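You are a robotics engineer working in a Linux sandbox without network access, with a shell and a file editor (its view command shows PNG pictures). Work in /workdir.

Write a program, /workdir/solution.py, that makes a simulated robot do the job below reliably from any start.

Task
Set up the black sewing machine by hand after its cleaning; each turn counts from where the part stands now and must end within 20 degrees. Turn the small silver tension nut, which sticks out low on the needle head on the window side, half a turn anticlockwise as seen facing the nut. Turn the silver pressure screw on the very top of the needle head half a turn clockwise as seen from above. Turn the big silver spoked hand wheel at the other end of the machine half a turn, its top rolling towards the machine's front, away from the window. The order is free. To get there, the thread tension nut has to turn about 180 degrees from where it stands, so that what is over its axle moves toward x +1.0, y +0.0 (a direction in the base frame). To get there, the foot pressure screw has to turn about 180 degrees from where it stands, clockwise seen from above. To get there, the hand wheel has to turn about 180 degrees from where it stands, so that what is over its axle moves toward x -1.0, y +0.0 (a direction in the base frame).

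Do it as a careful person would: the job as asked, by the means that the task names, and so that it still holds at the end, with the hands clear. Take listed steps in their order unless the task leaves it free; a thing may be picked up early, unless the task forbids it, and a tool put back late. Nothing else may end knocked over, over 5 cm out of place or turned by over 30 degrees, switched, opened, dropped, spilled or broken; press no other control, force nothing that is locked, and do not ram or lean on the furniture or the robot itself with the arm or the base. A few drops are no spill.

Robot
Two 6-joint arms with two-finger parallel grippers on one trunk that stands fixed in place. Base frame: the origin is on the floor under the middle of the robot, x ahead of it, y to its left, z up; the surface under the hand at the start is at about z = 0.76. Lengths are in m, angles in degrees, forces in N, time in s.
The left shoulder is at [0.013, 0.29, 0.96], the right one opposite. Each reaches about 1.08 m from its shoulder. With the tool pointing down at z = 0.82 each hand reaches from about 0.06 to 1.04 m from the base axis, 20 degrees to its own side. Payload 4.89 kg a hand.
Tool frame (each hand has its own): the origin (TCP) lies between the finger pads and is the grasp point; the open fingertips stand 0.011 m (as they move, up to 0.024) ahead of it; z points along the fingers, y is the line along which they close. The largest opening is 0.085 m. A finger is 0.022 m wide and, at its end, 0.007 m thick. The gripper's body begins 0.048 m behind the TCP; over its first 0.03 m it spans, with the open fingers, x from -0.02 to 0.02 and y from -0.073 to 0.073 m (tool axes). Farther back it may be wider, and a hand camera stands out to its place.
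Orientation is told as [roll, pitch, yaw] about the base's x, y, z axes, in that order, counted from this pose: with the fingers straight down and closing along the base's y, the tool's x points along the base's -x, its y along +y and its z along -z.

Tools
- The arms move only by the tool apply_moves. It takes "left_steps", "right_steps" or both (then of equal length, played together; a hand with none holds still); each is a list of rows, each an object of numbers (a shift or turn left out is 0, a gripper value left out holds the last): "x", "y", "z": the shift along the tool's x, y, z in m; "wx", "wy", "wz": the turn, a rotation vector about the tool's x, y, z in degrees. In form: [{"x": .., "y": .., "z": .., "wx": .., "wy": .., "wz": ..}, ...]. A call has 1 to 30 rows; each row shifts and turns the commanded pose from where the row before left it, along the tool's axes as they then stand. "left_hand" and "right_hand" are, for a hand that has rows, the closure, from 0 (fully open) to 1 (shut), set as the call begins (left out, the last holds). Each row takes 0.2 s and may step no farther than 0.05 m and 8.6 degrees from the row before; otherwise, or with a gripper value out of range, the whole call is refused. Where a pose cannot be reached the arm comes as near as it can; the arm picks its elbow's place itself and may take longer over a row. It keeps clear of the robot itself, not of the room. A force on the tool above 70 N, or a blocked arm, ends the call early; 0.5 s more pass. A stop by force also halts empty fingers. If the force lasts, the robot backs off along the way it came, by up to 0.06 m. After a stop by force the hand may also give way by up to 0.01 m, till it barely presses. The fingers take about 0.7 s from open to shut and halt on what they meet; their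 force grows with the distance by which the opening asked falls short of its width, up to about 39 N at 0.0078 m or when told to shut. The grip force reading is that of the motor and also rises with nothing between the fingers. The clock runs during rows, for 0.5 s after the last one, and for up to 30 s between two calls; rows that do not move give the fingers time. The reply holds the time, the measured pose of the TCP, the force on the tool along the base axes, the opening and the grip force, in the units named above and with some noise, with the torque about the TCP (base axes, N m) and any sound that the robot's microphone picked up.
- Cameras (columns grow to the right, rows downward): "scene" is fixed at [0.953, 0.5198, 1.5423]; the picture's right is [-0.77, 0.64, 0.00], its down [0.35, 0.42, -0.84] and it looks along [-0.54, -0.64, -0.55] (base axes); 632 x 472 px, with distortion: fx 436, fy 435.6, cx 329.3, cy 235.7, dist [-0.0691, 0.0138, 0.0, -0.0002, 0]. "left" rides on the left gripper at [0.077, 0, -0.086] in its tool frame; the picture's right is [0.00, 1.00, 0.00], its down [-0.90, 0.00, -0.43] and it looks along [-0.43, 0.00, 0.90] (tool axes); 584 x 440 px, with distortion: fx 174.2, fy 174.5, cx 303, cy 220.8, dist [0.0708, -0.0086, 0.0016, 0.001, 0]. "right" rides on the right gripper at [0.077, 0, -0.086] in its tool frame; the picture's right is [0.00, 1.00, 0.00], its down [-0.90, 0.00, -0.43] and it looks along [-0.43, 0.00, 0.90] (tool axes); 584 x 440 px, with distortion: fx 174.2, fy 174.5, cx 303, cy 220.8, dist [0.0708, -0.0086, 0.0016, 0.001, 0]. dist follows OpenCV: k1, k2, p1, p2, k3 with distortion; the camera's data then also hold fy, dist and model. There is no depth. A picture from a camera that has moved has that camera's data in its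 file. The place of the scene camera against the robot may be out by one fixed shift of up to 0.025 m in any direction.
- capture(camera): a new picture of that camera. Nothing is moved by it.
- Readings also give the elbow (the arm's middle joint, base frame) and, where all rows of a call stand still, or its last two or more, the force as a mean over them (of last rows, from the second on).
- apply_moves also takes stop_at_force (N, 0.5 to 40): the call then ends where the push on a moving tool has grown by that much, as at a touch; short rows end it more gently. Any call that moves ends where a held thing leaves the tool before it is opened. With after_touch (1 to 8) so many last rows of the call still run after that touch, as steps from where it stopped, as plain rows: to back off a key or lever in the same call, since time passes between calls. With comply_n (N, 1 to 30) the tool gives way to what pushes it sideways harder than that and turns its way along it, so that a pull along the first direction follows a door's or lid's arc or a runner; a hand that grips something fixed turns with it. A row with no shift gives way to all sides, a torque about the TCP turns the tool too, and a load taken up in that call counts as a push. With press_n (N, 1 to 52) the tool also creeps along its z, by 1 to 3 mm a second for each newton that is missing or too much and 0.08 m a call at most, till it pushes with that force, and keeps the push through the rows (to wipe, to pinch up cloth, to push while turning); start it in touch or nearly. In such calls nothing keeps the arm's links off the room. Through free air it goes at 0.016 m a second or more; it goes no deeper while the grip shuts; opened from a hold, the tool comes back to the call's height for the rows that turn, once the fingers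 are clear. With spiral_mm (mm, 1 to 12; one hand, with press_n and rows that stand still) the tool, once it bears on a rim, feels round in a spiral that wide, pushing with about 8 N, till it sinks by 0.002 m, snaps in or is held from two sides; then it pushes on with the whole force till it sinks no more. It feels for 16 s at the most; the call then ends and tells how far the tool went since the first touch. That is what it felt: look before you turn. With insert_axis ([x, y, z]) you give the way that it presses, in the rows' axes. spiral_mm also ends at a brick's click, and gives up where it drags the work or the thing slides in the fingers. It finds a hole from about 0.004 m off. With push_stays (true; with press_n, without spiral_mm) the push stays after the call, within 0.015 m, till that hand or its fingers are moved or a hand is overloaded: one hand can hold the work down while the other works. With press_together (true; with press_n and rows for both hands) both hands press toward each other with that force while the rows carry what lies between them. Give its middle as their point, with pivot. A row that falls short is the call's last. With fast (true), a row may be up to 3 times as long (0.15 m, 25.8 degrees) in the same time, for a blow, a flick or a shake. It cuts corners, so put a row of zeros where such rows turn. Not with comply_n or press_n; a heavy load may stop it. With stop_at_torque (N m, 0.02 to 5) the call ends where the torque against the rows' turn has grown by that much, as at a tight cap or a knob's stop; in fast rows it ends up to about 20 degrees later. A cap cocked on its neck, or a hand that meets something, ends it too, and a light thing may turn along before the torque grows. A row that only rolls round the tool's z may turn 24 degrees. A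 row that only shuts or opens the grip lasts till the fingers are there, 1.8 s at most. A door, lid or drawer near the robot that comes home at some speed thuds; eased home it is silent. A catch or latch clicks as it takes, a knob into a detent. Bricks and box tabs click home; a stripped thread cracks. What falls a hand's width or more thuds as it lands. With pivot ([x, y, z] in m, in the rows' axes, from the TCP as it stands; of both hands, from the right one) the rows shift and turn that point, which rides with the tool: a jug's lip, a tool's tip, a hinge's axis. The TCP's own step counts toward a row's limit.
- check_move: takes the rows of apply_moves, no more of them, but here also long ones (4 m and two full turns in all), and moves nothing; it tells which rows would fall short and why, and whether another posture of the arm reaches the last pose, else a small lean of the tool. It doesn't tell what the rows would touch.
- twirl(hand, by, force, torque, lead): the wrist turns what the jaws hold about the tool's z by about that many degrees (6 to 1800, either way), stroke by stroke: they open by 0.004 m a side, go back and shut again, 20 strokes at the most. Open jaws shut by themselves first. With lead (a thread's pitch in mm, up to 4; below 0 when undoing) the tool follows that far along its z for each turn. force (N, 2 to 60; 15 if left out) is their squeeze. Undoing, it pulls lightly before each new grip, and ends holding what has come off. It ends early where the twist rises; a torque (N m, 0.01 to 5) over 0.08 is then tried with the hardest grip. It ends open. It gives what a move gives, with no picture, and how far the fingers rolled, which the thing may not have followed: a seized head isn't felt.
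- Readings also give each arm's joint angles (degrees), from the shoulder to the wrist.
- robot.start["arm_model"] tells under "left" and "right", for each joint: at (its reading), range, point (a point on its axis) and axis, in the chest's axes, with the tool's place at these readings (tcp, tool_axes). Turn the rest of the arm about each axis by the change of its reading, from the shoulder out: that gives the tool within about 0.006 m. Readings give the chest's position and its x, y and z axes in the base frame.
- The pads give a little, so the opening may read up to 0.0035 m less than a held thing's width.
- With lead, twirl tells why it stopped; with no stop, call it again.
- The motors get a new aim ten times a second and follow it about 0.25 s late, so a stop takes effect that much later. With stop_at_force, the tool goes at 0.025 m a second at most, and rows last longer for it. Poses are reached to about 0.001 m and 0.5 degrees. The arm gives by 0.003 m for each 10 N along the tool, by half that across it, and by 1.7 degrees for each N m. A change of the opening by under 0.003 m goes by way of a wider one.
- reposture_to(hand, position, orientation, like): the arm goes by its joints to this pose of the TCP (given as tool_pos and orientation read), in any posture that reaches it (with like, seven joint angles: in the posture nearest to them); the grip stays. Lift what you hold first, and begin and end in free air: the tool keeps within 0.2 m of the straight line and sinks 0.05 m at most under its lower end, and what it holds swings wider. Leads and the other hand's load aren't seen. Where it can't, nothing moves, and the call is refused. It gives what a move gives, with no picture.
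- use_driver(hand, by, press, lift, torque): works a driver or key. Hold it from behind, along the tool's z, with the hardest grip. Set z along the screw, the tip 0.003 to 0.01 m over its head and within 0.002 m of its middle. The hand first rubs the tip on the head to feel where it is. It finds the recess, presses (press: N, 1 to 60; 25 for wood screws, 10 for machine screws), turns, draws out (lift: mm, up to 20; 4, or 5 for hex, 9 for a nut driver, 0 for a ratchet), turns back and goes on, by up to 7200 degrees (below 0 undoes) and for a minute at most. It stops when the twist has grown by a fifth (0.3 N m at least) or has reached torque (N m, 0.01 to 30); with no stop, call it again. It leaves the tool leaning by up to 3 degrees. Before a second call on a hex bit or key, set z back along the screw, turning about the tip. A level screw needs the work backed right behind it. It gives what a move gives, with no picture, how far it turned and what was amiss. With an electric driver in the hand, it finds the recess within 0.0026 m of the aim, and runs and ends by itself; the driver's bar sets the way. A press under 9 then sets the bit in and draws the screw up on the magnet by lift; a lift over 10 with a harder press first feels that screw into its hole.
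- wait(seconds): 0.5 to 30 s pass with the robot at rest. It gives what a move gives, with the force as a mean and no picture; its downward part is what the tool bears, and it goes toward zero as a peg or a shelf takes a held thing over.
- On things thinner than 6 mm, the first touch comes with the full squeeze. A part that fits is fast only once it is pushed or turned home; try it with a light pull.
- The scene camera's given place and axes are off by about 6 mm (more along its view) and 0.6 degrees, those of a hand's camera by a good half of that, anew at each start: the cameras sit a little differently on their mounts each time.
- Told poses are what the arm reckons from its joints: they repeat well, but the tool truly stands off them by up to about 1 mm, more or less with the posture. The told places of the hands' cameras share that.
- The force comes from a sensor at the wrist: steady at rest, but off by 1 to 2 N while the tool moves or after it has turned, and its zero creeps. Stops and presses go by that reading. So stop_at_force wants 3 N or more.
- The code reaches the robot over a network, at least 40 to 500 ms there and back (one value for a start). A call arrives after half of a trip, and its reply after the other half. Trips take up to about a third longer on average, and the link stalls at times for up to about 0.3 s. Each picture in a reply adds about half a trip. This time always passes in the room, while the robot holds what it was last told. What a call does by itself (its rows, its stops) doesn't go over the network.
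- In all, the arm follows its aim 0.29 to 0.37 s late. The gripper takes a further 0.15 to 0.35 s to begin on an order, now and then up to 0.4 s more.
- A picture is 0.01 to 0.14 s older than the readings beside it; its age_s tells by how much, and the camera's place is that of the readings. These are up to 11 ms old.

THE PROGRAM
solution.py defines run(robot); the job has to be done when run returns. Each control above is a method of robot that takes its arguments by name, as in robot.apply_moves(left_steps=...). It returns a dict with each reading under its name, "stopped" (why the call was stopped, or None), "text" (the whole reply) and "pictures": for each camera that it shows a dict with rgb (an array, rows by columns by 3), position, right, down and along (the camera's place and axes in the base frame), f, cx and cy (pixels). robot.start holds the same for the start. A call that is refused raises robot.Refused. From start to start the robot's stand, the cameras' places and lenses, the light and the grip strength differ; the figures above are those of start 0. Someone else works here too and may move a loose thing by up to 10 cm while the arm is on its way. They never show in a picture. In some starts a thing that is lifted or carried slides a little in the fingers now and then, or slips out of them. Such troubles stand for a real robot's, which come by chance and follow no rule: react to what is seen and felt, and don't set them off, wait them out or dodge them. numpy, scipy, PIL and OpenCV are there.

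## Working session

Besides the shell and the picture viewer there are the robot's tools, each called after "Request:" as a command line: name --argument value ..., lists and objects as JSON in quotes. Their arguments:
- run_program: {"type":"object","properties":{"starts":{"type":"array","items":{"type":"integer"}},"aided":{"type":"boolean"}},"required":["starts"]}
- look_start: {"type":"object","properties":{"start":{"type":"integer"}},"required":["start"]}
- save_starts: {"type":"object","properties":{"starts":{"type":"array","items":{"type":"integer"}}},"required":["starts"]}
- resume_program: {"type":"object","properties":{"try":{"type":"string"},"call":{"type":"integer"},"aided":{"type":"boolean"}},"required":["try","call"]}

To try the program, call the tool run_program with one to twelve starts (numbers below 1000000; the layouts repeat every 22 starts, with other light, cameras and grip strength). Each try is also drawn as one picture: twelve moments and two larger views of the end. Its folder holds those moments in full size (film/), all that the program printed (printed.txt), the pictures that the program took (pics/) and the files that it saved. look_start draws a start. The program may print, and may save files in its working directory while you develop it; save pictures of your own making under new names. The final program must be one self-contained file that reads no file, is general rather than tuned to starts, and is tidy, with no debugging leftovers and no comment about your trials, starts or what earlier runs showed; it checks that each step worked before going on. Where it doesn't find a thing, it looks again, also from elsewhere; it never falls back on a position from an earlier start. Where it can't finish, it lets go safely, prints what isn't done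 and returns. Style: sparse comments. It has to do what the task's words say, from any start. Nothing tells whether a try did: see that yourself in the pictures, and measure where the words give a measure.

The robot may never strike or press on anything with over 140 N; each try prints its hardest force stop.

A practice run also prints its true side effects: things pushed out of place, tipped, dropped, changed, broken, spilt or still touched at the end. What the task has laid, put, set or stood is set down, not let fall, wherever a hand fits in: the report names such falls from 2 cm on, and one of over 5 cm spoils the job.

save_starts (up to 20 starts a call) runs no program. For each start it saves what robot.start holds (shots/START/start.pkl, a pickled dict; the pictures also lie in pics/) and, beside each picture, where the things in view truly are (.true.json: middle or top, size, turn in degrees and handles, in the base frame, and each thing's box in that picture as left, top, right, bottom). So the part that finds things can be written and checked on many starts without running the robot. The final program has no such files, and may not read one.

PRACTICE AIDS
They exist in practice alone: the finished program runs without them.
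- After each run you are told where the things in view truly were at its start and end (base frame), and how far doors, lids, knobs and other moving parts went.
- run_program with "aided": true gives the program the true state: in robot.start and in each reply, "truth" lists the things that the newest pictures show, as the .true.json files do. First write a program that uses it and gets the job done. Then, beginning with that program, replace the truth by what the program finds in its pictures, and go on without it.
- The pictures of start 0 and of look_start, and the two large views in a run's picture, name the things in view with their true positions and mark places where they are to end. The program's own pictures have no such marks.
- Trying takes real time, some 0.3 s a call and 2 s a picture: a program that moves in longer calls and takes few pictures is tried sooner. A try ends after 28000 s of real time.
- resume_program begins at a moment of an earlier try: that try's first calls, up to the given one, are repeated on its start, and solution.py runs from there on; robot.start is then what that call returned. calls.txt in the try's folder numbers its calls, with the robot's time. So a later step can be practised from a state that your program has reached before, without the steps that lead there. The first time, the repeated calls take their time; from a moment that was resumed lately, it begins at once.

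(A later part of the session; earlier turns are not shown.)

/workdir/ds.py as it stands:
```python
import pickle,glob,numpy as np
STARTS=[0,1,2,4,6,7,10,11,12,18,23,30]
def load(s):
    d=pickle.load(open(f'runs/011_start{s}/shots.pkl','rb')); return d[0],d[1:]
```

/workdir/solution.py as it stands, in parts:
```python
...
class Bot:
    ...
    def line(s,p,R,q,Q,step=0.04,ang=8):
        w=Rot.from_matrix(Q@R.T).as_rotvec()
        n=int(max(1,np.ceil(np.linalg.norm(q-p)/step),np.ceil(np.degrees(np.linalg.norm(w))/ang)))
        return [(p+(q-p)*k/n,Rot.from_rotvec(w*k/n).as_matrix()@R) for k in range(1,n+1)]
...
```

```bash
cd /workdir && cat > final.py <<'E'
"""Gives half a turn each to a sewing machine's hand wheel, pressure screw and tension nut."""
import cv2
import numpy as np
from scipy.ndimage import gaussian_filter1d
from scipy.spatial.transform import Rotation

X, Y, Z = np.eye(3)
DOWN = np.diag([-1.0, 1.0, -1.0])
WIDE_OPEN = 0.085
FINGERTIP = 0.024
TABLE = 0.76
HALF_TURN = 180
TOLERANCE = 8

# The machine's build, from the middle of its base's top; x to the window, y to the needle head.
BASE_HALF = (0.115, 0.245)
BASE_HEIGHT = 0.06
WHEEL = np.array([-0.005, -0.181, 0.158])
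RIM_RADIUS, RIM_HALF_WIDTH, RIM_EDGES = 0.0564, 0.007, (0.0515, 0.062)
KNOB_RADIUS, KNOB_STANDS_OUT = 0.0185, 0.015
SCREW = np.array([0.009, 0.137, 0.205])
SCREW_RADIUS, SCREW_HOLE = 0.0083, 0.0038
NUT = SCREW + [0.027, 0.033, -0.113]
NUT_RADIUS, STUD_STANDS_OUT = 0.006, 0.0025

# Hand places for a search, given for the left hand.
LOOKOUTS = ((0.5, 0.1, 1.25), (0.5, 0.4, 1.25), (0.3, 0.25, 1.35))


class Trouble(Exception):
    pass


def rot(axis, degrees):
    return Rotation.from_rotvec(axis * np.radians(degrees)).as_matrix()


def frame(z, x):
    x = x - z * (x @ z)
    x = x / np.linalg.norm(x)
    return np.column_stack([x, np.cross(z, x), z])


def difference(a, b):
    """Shift and turn (degrees) from pose a to pose b, in a's axes."""
    return a[1].T @ (b[0] - a[0]), Rotation.from_matrix(a[1].T @ b[1]).as_rotvec(degrees=True)


def gap(a, b):
    shift, turn = difference(a, b)
    return np.linalg.norm(shift) + 0.001 * np.linalg.norm(turn)


def between(a, b, count):
    shift, turn = difference(a, b)
    return [(a[0] + a[1] @ shift * t, a[1] @ Rotation.from_rotvec(turn * t, degrees=True).as_matrix())
            for t in np.arange(1, count + 1) / count]


def wrap(angle, period):
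    return (angle + period / 2) % period - period / 2


def rectify(pic, image, centre, u, v, half_u, half_v, step):
    """The image laid onto the plane through centre along u and v, and where that plane is in view."""
    nu, nv = round(half_u / step), round(half_v / step)
    a, b = np.meshgrid(np.arange(-nu, nu + 1) * step, np.arange(-nv, nv + 1) * step)
    ray = centre - pic["position"] + a[..., None] * u + b[..., None] * v
    depth = ray @ pic["along"]
    x, y = (ray @ pic[side] / np.maximum(depth, 1e-3) for side in ("right", "down"))
    k1, k2, p1, p2, k3 = pic["dist"]
    r = x * x + y * y
    gain = 1 + r * (k1 + r * (k2 + r * k3))
    col = pic["f"] * (x * gain + 2 * p1 * x * y + p2 * (r + 2 * x * x)) + pic["cx"]
    row = pic["fy"] * (y * gain + p1 * (r + 2 * y * y) + 2 * p2 * x * y) + pic["cy"]
    seen = (depth > 0) & (r < 4) & (col > 0) & (row > 0) & (col < image.shape[1] - 1) & (row < image.shape[0] - 1)
    maps = (np.where(seen, m, -9).astype(np.float32) for m in (col, row))
    return cv2.remap(image, *maps, cv2.INTER_CUBIC), seen


def tone(pic):
    return np.sqrt(pic["rgb"].astype(np.float32) / 255)


def peak(score, step):
    """Offset of the best score from the map's middle, and that score."""
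    def refine(line, k):
        if 0 < k < len(line) - 1:
            a, b, c = line[k - 1:k + 2]
            k = k + 0.5 * (a - c) / min(a - 2 * b + c, -1e-9)
        return (k - len(line) // 2) * step

    j, i = np.unravel_index(score.argmax(), score.shape)
    return refine(score[j], i), refine(score[:, i], j), float(score[j, i])


def find_base(pic, around, reach, yaws):
    """The wooden base, a rectangle warmer in colour than what lies round it: score, middle and yaw."""
    step, band = 0.0025, 3
    rgb = pic["rgb"].astype(np.float32)
    warmth = cv2.GaussianBlur((rgb[..., 0] - rgb[..., 2]) / (rgb[..., 0] + rgb[..., 2] + 30), (0, 0), 0.7)
    hx, hy = (round(half / step) for half in BASE_HALF)
    margin = 3 * band
    found = []
    for yaw in yaws:
        u, v, _ = rot(Z, yaw).T
        top, seen = rectify(pic, warmth, around, u, v, reach + (hx + margin) * step, reach + (hy + margin) * step, step)
        sides = []
        for axis, half, strip in ((1, hx, (2 * band + 1, 2 * hy + 1)), (0, hy, (2 * hx + 1, 2 * band + 1))):
            mean, cover = cv2.blur(top, strip), cv2.blur(seen.astype(np.float32), strip)
            for sign in (-1, 1):
                inner, outer = sign * (half - band), sign * (half + band)
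                edge = np.roll(mean, inner, axis) - np.roll(mean, outer, axis)
                sides.append(np.maximum(edge, 0) * (np.roll(cover, outer, axis) > 0.6))
        score = np.sqrt(sides).mean(0) ** 2
        a, b, best = peak(score[hy + margin:-hy - margin, hx + margin:-hx - margin], step)
        found.append((best, around + a * u + b * v, yaw))
    return max(found, key=lambda f: f[0])


def circles(pic, centre, u, v, radii, reach, step, dark_inside=False):
    """For each place of a plane, how well the edges round it follow circles of these radii."""
    order = 1 if dark_inside else 2
    n = int(max(radii) / step) + 4
    a, b = np.meshgrid(np.arange(-n, n + 1), np.arange(-n, n + 1))
    band = sum(np.exp(-0.5 * (np.hypot(a, b) - r / step) ** 2) / r for r in radii)
    kernel = band / band.sum() * np.exp(1j * order * np.arctan2(b, a))
    half = (round(reach / step) + n) * step
    flat = cv2.GaussianBlur(rectify(pic, tone(pic), centre, u, v, half, half, step)[0], (0, 0), 0.8)
    gv, gu = np.gradient(flat, axis=(0, 1))
    edges = ((gu + 1j * gv) ** order).mean(2) / ((gu * gu + gv * gv).mean(2) + 0.015 ** 2) ** (order / 2)
    return sum(cv2.matchTemplate(part(edges).astype(np.float32), part(kernel).astype(np.float32), cv2.TM_CCORR)
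               for part in (np.real, np.imag))


def agree(pics, places, u, v):
    """One place from views at several rolls; the camera's mounting error rolls along and drops out."""
    seen = np.array([complex(p @ u, p @ v) for p in places])
    roll = np.exp(1j * np.array([np.arctan2(pic["right"] @ v, pic["right"] @ u) for pic in pics]))
    model = np.column_stack([np.ones(len(pics)), roll])
    fit = np.linalg.lstsq(model, seen, rcond=None)[0]
    if abs(model @ fit - seen).max() > 0.0025:
        raise Trouble("the views disagree")
    shift = fit[0] - seen[0]
    return places[0] + shift.real * u + shift.imag * v


def find_wheel(pics, guess, axes):
    """The wheel's middle as each picture shows it."""
    u, along, v = axes.T
    step, reach = 0.001, 0.025
    fits = []
    for depth in np.arange(-0.02, 0.021, 0.002):
        centre = guess + depth * along
        peaks = [peak(0.7 * circles(pic, centre, u, v, RIM_EDGES, reach, step)
                      + 0.3 * circles(pic, centre - KNOB_STANDS_OUT * along, u, v, [KNOB_RADIUS], reach, step), step)
                 for pic in pics]
        fits.append((np.mean([p[2] for p in peaks]), [centre + a * u + b * v for a, b, _ in peaks]))
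    score, places = max(fits, key=lambda f: f[0])
    if score < 0.4:
        raise Trouble("the wheel is not in sight")
    return places


def find_spokes(pics, places, axes):
    """Angle of one of the six dark spokes, from the window side over the top."""
    step, half = 0.0005, 0.05
    ring = np.outer(np.arange(0.034, 0.047, 0.001), np.exp(1j * np.radians(np.arange(360))))
    maps = [((half + part) / step).astype(np.float32) for part in (ring.real, ring.imag)]
    profile = 0
    for pic, place in zip(pics, places):
        flat = rectify(pic, tone(pic), place, axes[:, 0], axes[:, 2], half, half, step)[0].mean(2)
        profile += cv2.remap(flat, *maps, cv2.INTER_LINEAR).reshape(-1, 60).mean(0)
    return int(gaussian_filter1d(profile, 3, mode="wrap").argmin())


def find_screw(pics, guess):
    """The screw's top, a bright ring round a dark hole, as each picture shows it."""
    step, reach = 0.0005, 0.03
    places = []
    for pic in pics:
        a, b, score = peak((circles(pic, guess, X, Y, [SCREW_HOLE], reach, step, dark_inside=True)
                            + circles(pic, guess, X, Y, [SCREW_RADIUS], reach, step)) / 2, step)
        if score < 0.55:
            raise Trouble("the screw is not in sight")
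        places.append(guess + a * X + b * Y)
    return places


def find_nut(pics, guess, axes, mount_error):
    u, _, v = axes.T
    step, reach = 0.0005, 0.006
    pics = [dict(pic, position=pic["position"] - pic["tool_axes"] @ mount_error) for pic in pics]
    a, b, score = peak(np.mean([circles(pic, guess, u, v, [NUT_RADIUS], reach, step) for pic in pics], 0), step)
    if score < 0.24:
        raise Trouble("the nut is not in sight")
    return guess + a * u + b * v


class Axle:
    """Hand poses at a part. Angles count the way the part has to turn, depths from its centre to the fingertips."""

    def __init__(self, centre, axes, sense):
        self.centre, self.axes, self.sense = centre, axes, sense
        self.into = axes[:, 2]
        self.radius = 0

    def pose(self, angle, depth):
        axes = self.axes @ rot(Z, self.sense * angle)
        return self.centre + (depth - FINGERTIP) * self.into - self.radius * axes[:, 1], axes

    def arc(self, start, end, depth, step=8):
        count = int(abs(end - start) / step) + 1
        return [self.pose(angle, depth) for angle in np.linspace(start, end, count + 1)[1:]]

    def angle(self, pose):
        x = self.axes.T @ pose[1][:, 0]
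        return self.sense * np.degrees(np.arctan2(x[1], x[0]))

    def depth(self, pose):
        return (pose[0] - self.centre) @ self.into + FINGERTIP


class Arm:
    def __init__(self, robot, side):
        self.robot, self.side, self.state = robot, side, robot.start
        self.aim = self.pose()
        self.way_out = [self.aim]
        self.release = None

    def read(self, name):
        return self.state[f"{self.side}_{name}"]

    def pose(self):
        turn = Rotation.from_euler("xyz", self.read("orientation"), degrees=True)
        return np.array(self.read("tool_pos")), turn.as_matrix() @ DOWN

    def look(self):
        return dict(self.robot.capture(camera=self.side)["pictures"][self.side], tool_axes=self.pose()[1])

    def follow(self, path, slack=0.004, **options):
        """Moves through the poses; False where the arm was stopped or fell short."""
        for k in range(0, len(path), 30):
            legs = list(zip([self.aim] + path[k:], path[k:k + 30]))
            rows = [dict(zip(("x", "y", "z", "wx", "wy", "wz"), np.hstack(difference(*leg)).tolist())) for leg in legs]
            self.state = self.robot.apply_moves(**{f"{self.side}_steps": rows}, **options)
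            self.aim, now = legs[-1][1], self.pose()
            if self.state["stopped"] or gap(self.aim, now) > slack:
                near = min((p for leg in legs for p in between(*leg, 20)), key=lambda p: gap(p, now))
                self.aim = near if gap(near, now) < 0.003 else now
                return False
        return True

    def head_for(self, pose, step=0.04, **options):
        shift, turn = difference(self.aim, pose)
        count = int(max(np.linalg.norm(shift) / step, np.linalg.norm(turn) / 8)) + 1
        return self.follow(between(self.aim, pose, count), **options)

    def go(self, pose):
        if not self.head_for(pose) and not self.head_for(pose, stop_at_force=10):
            raise Trouble("the hand could not get to its place")

    def go_via(self, pose):
        self.way_out.append(pose)
        self.go(pose)

    def grip(self, opening):
        self.follow([self.aim], slack=0.012, **{f"{self.side}_hand": 1 - opening / WIDE_OPEN})
        return self.read("grip_width")

    def views(self, axle, depth):
        pics = []
        self.go(axle.pose(0, depth))
        for start, end in ((0, 0), (0, 90), (90, -90)):
            if start != end and not self.follow(axle.arc(start, end, depth)):
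                raise Trouble("the hand could not roll")
            pics.append(self.look())
        return pics

    def feel(self, axle, angle, face, slack):
        """Touches a face expected at that depth with shut fingertips and moves the axle's centre to match."""
        start = axle.pose(angle, face - slack - 0.005)
        self.go(start)
        self.grip(0)
        self.head_for(axle.pose(angle, face + slack), step=0.002, stop_at_force=4)
        touched, error = self.state["stopped"], axle.depth(self.pose()) - face
        self.go(start)
        if not touched or abs(error) > slack:
            raise Trouble("the fingertips did not meet the part where it was seen")
        axle.centre = axle.centre + error * axle.into

    def straddle(self, axle, angle, face, depth, opening):
        clear = axle.pose(angle, face - 0.006)
        self.go(clear)
        self.grip(opening)
        self.release = opening
        if not self.head_for(axle.pose(angle, depth), step=0.002, stop_at_force=6):
            raise Trouble("the fingers are blocked beside the part")

    def stroke(self, axle, end, depth, widths, step, **stops):
        """Grips, turns to the end angle and opens; gives the degrees turned with the part in the fingers."""
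        if not widths[0] < self.grip(0) < widths[1]:
            raise Trouble("the fingers did not close on the part")
        start = axle.angle(self.pose())
        self.follow(axle.arc(axle.angle(self.aim), end, depth, step), slack=0.012, **stops)
        turned, held = axle.angle(self.pose()) - start, self.read("grip_width") > widths[0]
        self.grip(self.release)
        return turned, held

    def let_go(self):
        if self.release is not None:
            opening, self.release = self.release, None
            if self.read("grip_width") < opening - 0.002:
                self.grip(opening)
            self.head_for((self.aim[0] - 0.04 * self.aim[1][:, 2], self.aim[1]))

    def withdraw(self):
        self.let_go()
        while len(self.way_out) > 1:
            self.head_for(self.way_out.pop())
        self.grip(WIDE_OPEN)

    def park(self):
        self.withdraw()
        self.head_for(self.way_out[0])


class Machine:
    def __init__(self, robot):
        self.robot = robot
        self.origin, self.yaw = None, 0
        self.turned = {"hand wheel": 0, "pressure screw": 0, "tension nut": 0}
        self.first_spokes = None
        self.mount_error = None
        self.search(robot.start["pictures"].values())

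    @property
    def axes(self):
        return rot(Z, self.yaw)

    def at(self, offset):
        return self.origin + self.axes @ offset

    def left_to_turn(self, part):
        return HALF_TURN - self.turned[part]

    def search(self, pics):
        around = np.array([0.65, 0, TABLE + BASE_HEIGHT])
        score, origin, yaw = max((find_base(pic, around, 0.5, range(-30, 31, 3)) for pic in pics), key=lambda f: f[0])
        self.origin, self.yaw = (origin, yaw) if score > 0.25 else (None, 0)

    def locate(self, arm, over):
        """Fixes the machine's place from above, searching from elsewhere if it isn't there."""
        for lookout in (None, *LOOKOUTS):
            if lookout:
                arm.head_for((np.array(lookout) * [1, 1 if arm.side == "left" else -1, 1], DOWN))
                self.search([arm.look(), self.robot.capture(camera="scene")["pictures"]["scene"]])
            for _ in range(0 if self.origin is None else 3):
                arm.head_for((self.at(over), self.axes @ DOWN))
                score, origin, yaw = find_base(arm.look(), self.origin, 0.13, self.yaw + np.arange(-6, 6.1, 0.5))
                if score < 0.3:
                    break
                steady = np.linalg.norm(origin - self.origin) < 0.04 and abs(yaw - self.yaw) < 5
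                self.origin, self.yaw = origin, yaw
                if steady:
                    arm.way_out.append(arm.aim)
                    return
        raise Trouble("the machine is not in sight")

    def count_spokes(self, pics, places):
        spokes = find_spokes(pics, places, self.axes)
        if self.first_spokes is None:
            self.first_spokes = spokes
        self.turned["hand wheel"] += wrap(spokes - self.first_spokes - self.turned["hand wheel"], 60)
        return spokes

    def turn_wheel(self, arm, attempt):
        self.locate(arm, WHEEL + [0.05 - 0.02 * attempt, 0.03 * attempt, 0.22])
        u, along, v = self.axes.T
        arm.go_via((self.at(WHEEL + [0, -0.08, 0.16]), rot(Z, self.yaw - 90) @ DOWN))
        axle = Axle(self.at(WHEEL), frame(along, Z), -1)
        standoff = -0.043 - 0.005 * attempt
        viewpoint = axle.pose(0, standoff)
        arm.go_via(viewpoint)
        pics = arm.views(axle, standoff)
        places = find_wheel(pics, axle.centre, self.axes)
        axle.centre, axle.radius = agree(pics, places, u, v), RIM_RADIUS
        self.origin = axle.centre - self.axes @ WHEEL
        spokes = self.count_spokes(pics, places)
        todo = self.left_to_turn("hand wheel")
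        if abs(todo) <= TOLERANCE:
            return

        # Start in the gap between two spokes that keeps the hand's camera over the axle, away from the bed.
        start = 10 - todo / 2
        start += wrap(spokes + 30 - start, 60)
        arm.follow(axle.arc(-90, start, standoff))
        arm.feel(axle, start, -RIM_HALF_WIDTH, 0.014)
        arm.straddle(axle, start, -RIM_HALF_WIDTH, 0.006, 0.025)
        turned, _ = arm.stroke(axle, start + todo, 0.006, (0.012, 0.02), 6.1, stop_at_force=35)
        self.turned["hand wheel"] += turned
        arm.let_go()
        arm.go(viewpoint)
        arm.grip(WIDE_OPEN)
        pics = [arm.look()]
        self.count_spokes(pics, find_wheel(pics, axle.centre, self.axes))

    def measure_head(self, arm, attempt):
        """Finds the screw's top by sight and touch, and with it the needle head and the camera's mounting error."""
        self.locate(arm, SCREW + [-0.02 * attempt, -0.03 * attempt, 0.13])
        # Only near this roll do the fingers fit between the needle bar and the face plate.
        axle = Axle(self.at(SCREW), rot(Z, self.yaw + 25) @ DOWN, 1)
        pics = arm.views(axle, -0.026 - 0.008 * attempt)
        axle.centre = agree(pics, find_screw(pics, axle.centre), X, Y)
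        arm.feel(axle, 0, 0, 0.008)
        places = find_screw(pics, axle.centre)
        axle.centre = agree(pics, places, X, Y)
        self.origin = axle.centre - self.axes @ SCREW
        self.mount_error = np.mean([pic["tool_axes"].T @ (p - axle.centre) for pic, p in zip(pics, places)], 0)
        return axle

    def turn_screw(self, arm, attempt):
        axle = self.measure_head(arm, attempt)
        swing, depth = 6 - attempt, 0.005
        arm.straddle(axle, 0, 0, depth, 0.0225)
        while (todo := self.left_to_turn("pressure screw")) > 2:
            arm.follow(axle.arc(axle.angle(arm.aim), -swing, depth), stop_at_torque=0.2)
            end = min(swing, axle.angle(arm.aim) + todo)
            turned, held = arm.stroke(axle, end, depth, (0.015, 0.0195), 4, stop_at_torque=0.2)
            self.turned["pressure screw"] += turned
            if not held or turned < min(todo, swing) / 2:
                raise Trouble("the screw does not follow the fingers")

    def turn_nut(self, arm, attempt):
        if attempt or self.mount_error is None:
            self.measure_head(arm, attempt)
        arm.go_via((self.at(SCREW + [0, 0, 0.08]), self.axes @ DOWN))
        arm.go_via((self.at(NUT + [0, 0.12, 0.17]), rot(Z, self.yaw + 90) @ DOWN))
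        # A slight downward lean keeps the wrist out of its stretched, singular posture.
        axle = Axle(self.at(NUT), self.axes @ rot(X, 3) @ frame(-Y, Z), -1)
        arm.grip(0.04)
        arm.go_via(axle.pose(0, -0.07))
        pics = arm.views(axle, -0.02 - 0.005 * attempt)
        axle.centre = find_nut(pics, axle.centre, self.axes, self.mount_error)
        todo = self.left_to_turn("tension nut")
        arm.feel(axle, -todo / 2, -STUD_STANDS_OUT, 0.007)
        arm.straddle(axle, -todo / 2, -STUD_STANDS_OUT, 0.005, 0.02)
        turned, held = arm.stroke(axle, todo / 2, 0.005, (0.009, 0.0135), 6.1, stop_at_torque=0.4)
        self.turned["tension nut"] += turned
        if not held:
            raise Trouble("the nut left the fingers")


def run(robot):
    left, right = Arm(robot, "left"), Arm(robot, "right")
    machine = Machine(robot)
    # The wheel comes first: it lowers the needle bar, which stands beside the screw.
    steps = (("hand wheel", machine.turn_wheel, right),
             ("pressure screw", machine.turn_screw, left),
             ("tension nut", machine.turn_nut, left))
    for part, turn, arm in steps:
        for attempt in range(4):
            try:
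                turn(arm, attempt)
            except (Trouble, robot.Refused) as trouble:
                print(f"{part}: {trouble}")
            arm.withdraw()
            if abs(machine.left_to_turn(part)) <= TOLERANCE:
                print(f"{part}: turned {machine.turned[part]:.0f} degrees")
                break
        else:
            print(f"NOT DONE: the {part} has turned {machine.turned[part]:.0f} of {HALF_TURN} degrees")
        if arm is right:
            arm.park()
    left.park()
E
cat > devtail.py <<'E'


_run = run
def run(robot):
    import pickle, traceback
    log = open('log.txt', 'w'); shots = []
    np.set_printoptions(precision=4, suppress=True, linewidth=200)
    f0 = Arm.follow
    def follow(self, path, slack=0.004, **o):
        ok = f0(self, path, slack, **o)
        p, R = self.pose(); q, Q = path[-1]; L = self.state; h = self.side
        print(f"{L['t']:6.1f}", h[0], len(path), p, 'e', np.round((p - q) * 1e3, 1), np.round(Rotation.from_matrix(R @ Q.T).as_rotvec(degrees=True), 1),
              'J', [round(a) for a in L[h + '_joint angles']], 'F', L[h + '_force'], 'T', L[h + '_wrist_torque'], 'w', L[h + '_grip_width'], {k[-6:]: round(v, 2) for k, v in o.items()}, '' if ok else 'FAIL ' + str(L['stopped'])[:90], file=log, flush=True)
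        return ok
    Arm.follow = follow
    l0 = Arm.look
    def look(self):
        p = l0(self); shots.append(p); return p
    Arm.look = look
    G = globals()
    def spy(n):
        f = G[n]
        def g(*a, **k):
            r = f(*a, **k); print('  ', n, r, file=log, flush=True); return r
        G[n] = g
    for n in ('find_base', 'agree', 'find_spokes', 'find_nut'): spy(n)
    e0 = Arm.feel
    def feel(self, axle, *a):
        c = axle.centre; e0(self, axle, *a); print('   feel', axle.centre, (axle.centre - c) * 1e3, file=log)
    Arm.feel = feel
    try: _run(robot)
    finally: pickle.dump(shots, open('shots.pkl', 'wb'))
E
cat > t7.py <<'E'
from ds import *; import final as F, numpy as np, time
np.set_printoptions(precision=2,suppress=True,linewidth=200)
for s in STARTS:
    T,P=load(s); t=time.time()
    for p in P: p['tool_axes']=p['tool'][1]
    class R: start={'pictures':T['start']}
    m=F.Machine(R); C=T['S']-F.SCREW
    b=F.find_base(P[0],m.origin,0.13,m.yaw+np.arange(-6,6.1,.5))
    pl=F.find_wheel(P[1:4],b[1]+F.WHEEL,np.eye(3)); W=F.agree(P[1:4],pl,F.X,F.Z); sp=F.find_spokes(P[1:4],pl,np.eye(3))
    pl=F.find_screw(P[6:9],b[1]+F.SCREW); S=F.agree(P[6:9],pl,F.X,F.Y)
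    me=np.mean([p['tool_axes'].T@(q-S) for p,q in zip(P[6:9],pl)],0)
    N=F.find_nut(P[13:16],S+F.NUT-F.SCREW,np.eye(3),me)
    print(s,(m.origin-C)*1e3,m.yaw,round(b[0],2),(b[1]-C)*1e3,b[2],(W-T['W'])*1e3,sp,(S-T['S'])*1e3,(N-T['N'])*1e3,round(time.time()-t,1))
E
python t7.py && cat final.py devtail.py > solution.py
```

```text
0 [ -3.78 -23.59   0.  ] 0 0.73 [-1.5  -4.95  0.  ] 0.5 [-0.18 -6.95 -0.58] 15 [ 0.32 -1.22  0.  ] [0.47 1.78 1.06] 2.1
1 [-21.83  -0.1    0.  ] 0 0.62 [-0.6  -0.66  0.  ] 0.5 [-1.33  3.34 -0.91] 15 [1.08 0.13 0.  ] [0.26 3.13 1.15] 2.2
2 [ 20.12 -10.4    0.  ] 0 0.62 [ 3.21 -4.69  0.  ] 0.0 [ 0.51  3.31 -0.91] 15 [ 2.24 -1.82  0.  ] [0.74 1.18 0.43] 2.2
4 [ 13.02 -18.28   0.  ] 0 0.6 [6.67 3.16 0.  ] 0.0 [0.35 5.16 0.48] 15 [-1.43 -0.17  0.  ] [-2.02  2.83  0.62] 2.1
6 [ 12.6  -18.72   0.  ] 0 0.57 [2.4  3.17 0.  ] -0.5 [ 0.92 -2.83 -0.41] 14 [-0.11 -1.49  0.  ] [-0.09  1.51 -0.29] 2.0
7 [ 3.72 17.84  0.  ] 0 0.55 [ 2.24 -1.46  0.  ] -0.5 [ 0.21  0.54 -0.4 ] 15 [-1.69 -0.    0.  ] [-2.01  3.    1.21] 2.1
10 [ -1.13 -16.76   0.  ] 0 0.53 [ 1.96 -2.42  0.  ] 0.0 [ 0.56  3.58 -0.56] 15 [ 1.08 -0.99  0.  ] [-0.21  2.01  1.32] 2.1
11 [12.78  5.35  0.  ] 3 0.6 [ 1.09 -0.69  0.  ] 0.0 [ 1.47 -2.69 -0.32] 15 [-0.34 -0.96  0.  ] [0.07 2.04 1.65] 2.1
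12 [ 6.14 -5.56  0.  ] 0 0.54 [2.61 2.39 0.  ] 0.0 [-0.82  8.39 -0.05] 15 [ 0.34 -0.29  0.  ] [0.39 2.71 0.35] 2.1
18 [ -1.44 -22.92   0.  ] 0 0.66 [ 1.52 -3.18  0.  ] 0.5 [ 0.95 -1.18 -1.02] 15 [1.09 0.1  0.  ] [0.78 3.1  1.5 ] 2.1
23 [0.39 7.69 0.  ] -3 0.56 [-0.4  -8.15  0.  ] 0.0 [0.24 3.85 0.1 ] 15 [0.51 0.04 0.  ] [-0.13  3.04  0.79] 2.0
30 [ 7.11 -4.13  0.  ] 0 0.62 [-5.32  0.38  0.  ] -0.5 [-0.04 -5.62 -0.66] 15 [-1.16  0.65  0.  ] [-0.04  3.65  0.11] 2.0
```

Request:
run_program --starts '[0,1,2]'

```text
start 0: the program ran to its end; ended at 313 s after 171 calls; force stops 0; side effects: none; picture: runs/013_start0/film.png
truly, at the start (base frame, m): thread tension nut middle [0.691, 0.091, 0.912], turned to 0.0 degrees (shut 0.0, open 240.0); foot pressure screw middle [0.664, 0.061, 1.018], turned to 0.0 degrees (shut 0.0, open 240.0); hand wheel middle [0.65, -0.253, 0.978], turned to 0.0 degrees (shut 0.0, open 360.0); bobbin winder middle [0.632, -0.217, 1.026], slid to -0.0 (shut 0.0, open 0.006); winder spindle shaft middle [0.65, -0.23, 1.036], turned to 0.0 degrees (shut 0.0, open 360.0); red thread spool middle [0.651, -0.16, 1.033], turned -90.0 degrees; clutch knob middle [0.65, -0.268, 0.978], turned to 0.0 degrees (shut 0.0, open 70.0); stitch length lever middle [0.599, -0.171, 0.908], slid to 0.027 (shut 0.0, open 0.041); sewing machine middle [0.663, -0.097, 0.913], turned to -0.0 degrees (shut 0.0, open 48.0)
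truly, at the end (base frame, m): thread tension nut middle [0.691, 0.091, 0.912], turned to 176.1 degrees (shut 0.0, open 240.0); foot pressure screw middle [0.664, 0.061, 1.018], turned to 180.2 degrees (shut 0.0, open 240.0); hand wheel middle [0.65, -0.253, 0.978], turned to 0.0 degrees (shut 0.0, open 360.0); bobbin winder middle [0.632, -0.217, 1.026], slid to -0.0 (shut 0.0, open 0.006); winder spindle shaft middle [0.65, -0.23, 1.036], turned to -0.0 degrees (shut 0.0, open 360.0); red thread spool middle [0.651, -0.16, 1.033], turned -90.0 degrees; clutch knob middle [0.65, -0.268, 0.978], turned to 0.0 degrees (shut 0.0, open 70.0); stitch length lever middle [0.599, -0.171, 0.908], slid to 0.0268 (shut 0.0, open 0.041); sewing machine middle [0.663, -0.097, 0.913], turned to -0.0 degrees (shut 0.0, open 48.0)
truly, parts that move: thread tension nut turns from 0 (shut) to 240 (open) degrees: 0 at the start, 0 to 176.1 on the way, 176.1 at the end; foot pressure screw turns from 0 (shut) to 240 (open) degrees: 0 at the start, 0 to 180.2 on the way, 180.2 at the end; hand wheel turns from 0 (shut) to 360 (open) degrees: 0 at the start, 0 to 0 on the way, 0 at the end; bobbin winder slides from 0 (shut) to 6 (open) mm: -0 at the start, -0 to -0 on the way, -0 at the end; winder spindle shaft turns from 0 (shut) to 360 (open) degrees: 0 at the start, 0 to 0 on the way, -0 at the end; clutch knob turns from 0 (shut) to 70 (open) degrees: 0 at the start, 0 to 0 on the way, 0 at the end; stitch length lever slides from 0 (shut) to 41 (open) mm: 27 at the start, 26.8 to 27 on the way, 26.8 at the end; sewing machine turns from 0 (shut) to 48 (open) degrees: -0 at the start, -0 to -0 on the way, -0 at the end
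hand wheel: row 1 steps farther than a row can; nothing moved
hand wheel: row 1 steps farther than a row can; nothing moved
hand wheel: row 1 steps farther than a row can; nothing moved
hand wheel: row 1 steps farther than a row can; nothing moved
NOT DONE: the hand wheel has turned 0 of 180 degrees
pressure screw: turned 180 degrees
tension nut: turned 180 degrees

start 1: the program ran to its end; ended at 278 s after 167 calls; force stops 0; side effects: none; picture: runs/013_start1/film.png
truly, at the start (base frame, m): thread tension nut middle [0.741, 0.041, 0.912], turned to 0.0 degrees (shut 0.0, open 240.0); foot pressure screw middle [0.714, 0.011, 1.018], turned to 0.0 degrees (shut 0.0, open 240.0); hand wheel middle [0.7, -0.303, 0.978], turned to 0.0 degrees (shut 0.0, open 360.0); needle bar middle [0.697, 0.01, 0.955], slid to 0.0 (shut -0.001, open 0.028)
truly, at the end (base frame, m): thread tension nut middle [0.741, 0.041, 0.912], turned to 177.3 degrees (shut 0.0, open 240.0); foot pressure screw middle [0.714, 0.01, 1.018], turned to 180.4 degrees (shut 0.0, open 240.0); hand wheel middle [0.7, -0.303, 0.978], turned to -0.0 degrees (shut 0.0, open 360.0); take-up lever middle [0.723, 0.014, 0.987], slid to 0.0 (shut -0.001, open 0.04); needle bar middle [0.697, 0.01, 0.955], slid to 0.0 (shut -0.001, open 0.028)
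truly, parts that move: thread tension nut turns from 0 (shut) to 240 (open) degrees: 0 at the start, 0 to 177.3 on the way, 177.3 at the end; foot pressure screw turns from 0 (shut) to 240 (open) degrees: 0 at the start, 0 to 180.5 on the way, 180.4 at the end; hand wheel turns from 0 (shut) to 360 (open) degrees: 0 at the start, 0 to 0 on the way, -0 at the end; needle bar slides from -1 (shut) to 28 (open) mm: 0 at the start, 0 to 0 on the way, 0 at the end; winder spindle shaft turns from 0 (shut) to 360 (open) degrees: 0 at the start, 0 to 0 on the way, -0 at the end; bobbin winder slides from 0 (shut) to 6 (open) mm: -0 at the start, -0 to -0 on the way, -0 at the end; clutch knob turns from 0 (shut) to 70 (open) degrees: 0 at the start, 0 to 0 on the way, 0 at the end; stitch length lever slides from 0 (shut) to 41 (open) mm: 27 at the start, 26.8 to 27 on the way, 26.8 at the end
hand wheel: row 1 steps farther than a row can; nothing moved
hand wheel: row 1 steps farther than a row can; nothing moved
hand wheel: row 1 steps farther than a row can; nothing moved
hand wheel: row 1 steps farther than a row can; nothing moved
NOT DONE: the hand wheel has turned 0 of 180 degrees
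pressure screw: turned 179 degrees
tension nut: turned 180 degrees

start 2: the program ran to its end; ended at 306 s after 167 calls; force stops 0; side effects: none; picture: runs/013_start2/film.png
truly, at the start (base frame, m): foot pressure screw middle [0.714, 0.061, 1.018], turned to 0.0 degrees (shut 0.0, open 240.0); hand wheel middle [0.7, -0.253, 0.978], turned to 0.0 degrees (shut 0.0, open 360.0); bobbin winder middle [0.682, -0.217, 1.026], slid to -0.0 (shut 0.0, open 0.006); red thread spool middle [0.701, -0.16, 1.033], turned -90.0 degrees; winder spindle shaft middle [0.7, -0.23, 1.036], turned to 0.0 degrees (shut 0.0, open 360.0)
truly, at the end (base frame, m): thread tension nut middle [0.741, 0.091, 0.912], turned to 177.8 degrees (shut 0.0, open 240.0); foot pressure screw middle [0.714, 0.061, 1.018], turned to 181.0 degrees (shut 0.0, open 240.0); hand wheel middle [0.7, -0.253, 0.978], turned to -0.0 degrees (shut 0.0, open 360.0); bobbin winder middle [0.682, -0.217, 1.026], slid to -0.0 (shut 0.0, open 0.006); red thread spool middle [0.701, -0.16, 1.033], turned -90.0 degrees; winder spindle shaft middle [0.7, -0.23, 1.036], turned to -0.0 degrees (shut 0.0, open 360.0)
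truly, parts that move: foot pressure screw turns from 0 (shut) to 240 (open) degrees: 0 at the start, 0 to 181 on the way, 181 at the end; hand wheel turns from 0 (shut) to 360 (open) degrees: 0 at the start, 0 to 0 on the way, -0 at the end; bobbin winder slides from 0 (shut) to 6 (open) mm: -0 at the start, -0 to -0 on the way, -0 at the end; winder spindle shaft turns from 0 (shut) to 360 (open) degrees: 0 at the start, 0 to 0 on the way, -0 at the end; clutch knob turns from 0 (shut) to 70 (open) degrees: 0 at the start, 0 to 0 on the way, 0 at the end; stitch length lever slides from 0 (shut) to 41 (open) mm: 27 at the start, 26.8 to 27 on the way, 26.8 at the end; sewing machine turns from 0 (shut) to 48 (open) degrees: -0 at the start, -0 to -0 on the way, -0 at the end; accessory box lid turns from 0 (shut) to 125 (open) degrees: -0 at the start, -0 to -0 on the way, -0 at the end
hand wheel: row 1 steps farther than a row can; nothing moved
hand wheel: row 1 steps farther than a row can; nothing moved
hand wheel: row 1 steps farther than a row can; nothing moved
hand wheel: row 1 steps farther than a row can; nothing moved
NOT DONE: the hand wheel has turned 0 of 180 degrees
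pressure screw: turned 180 degrees
tension nut: turned 180 degrees
```

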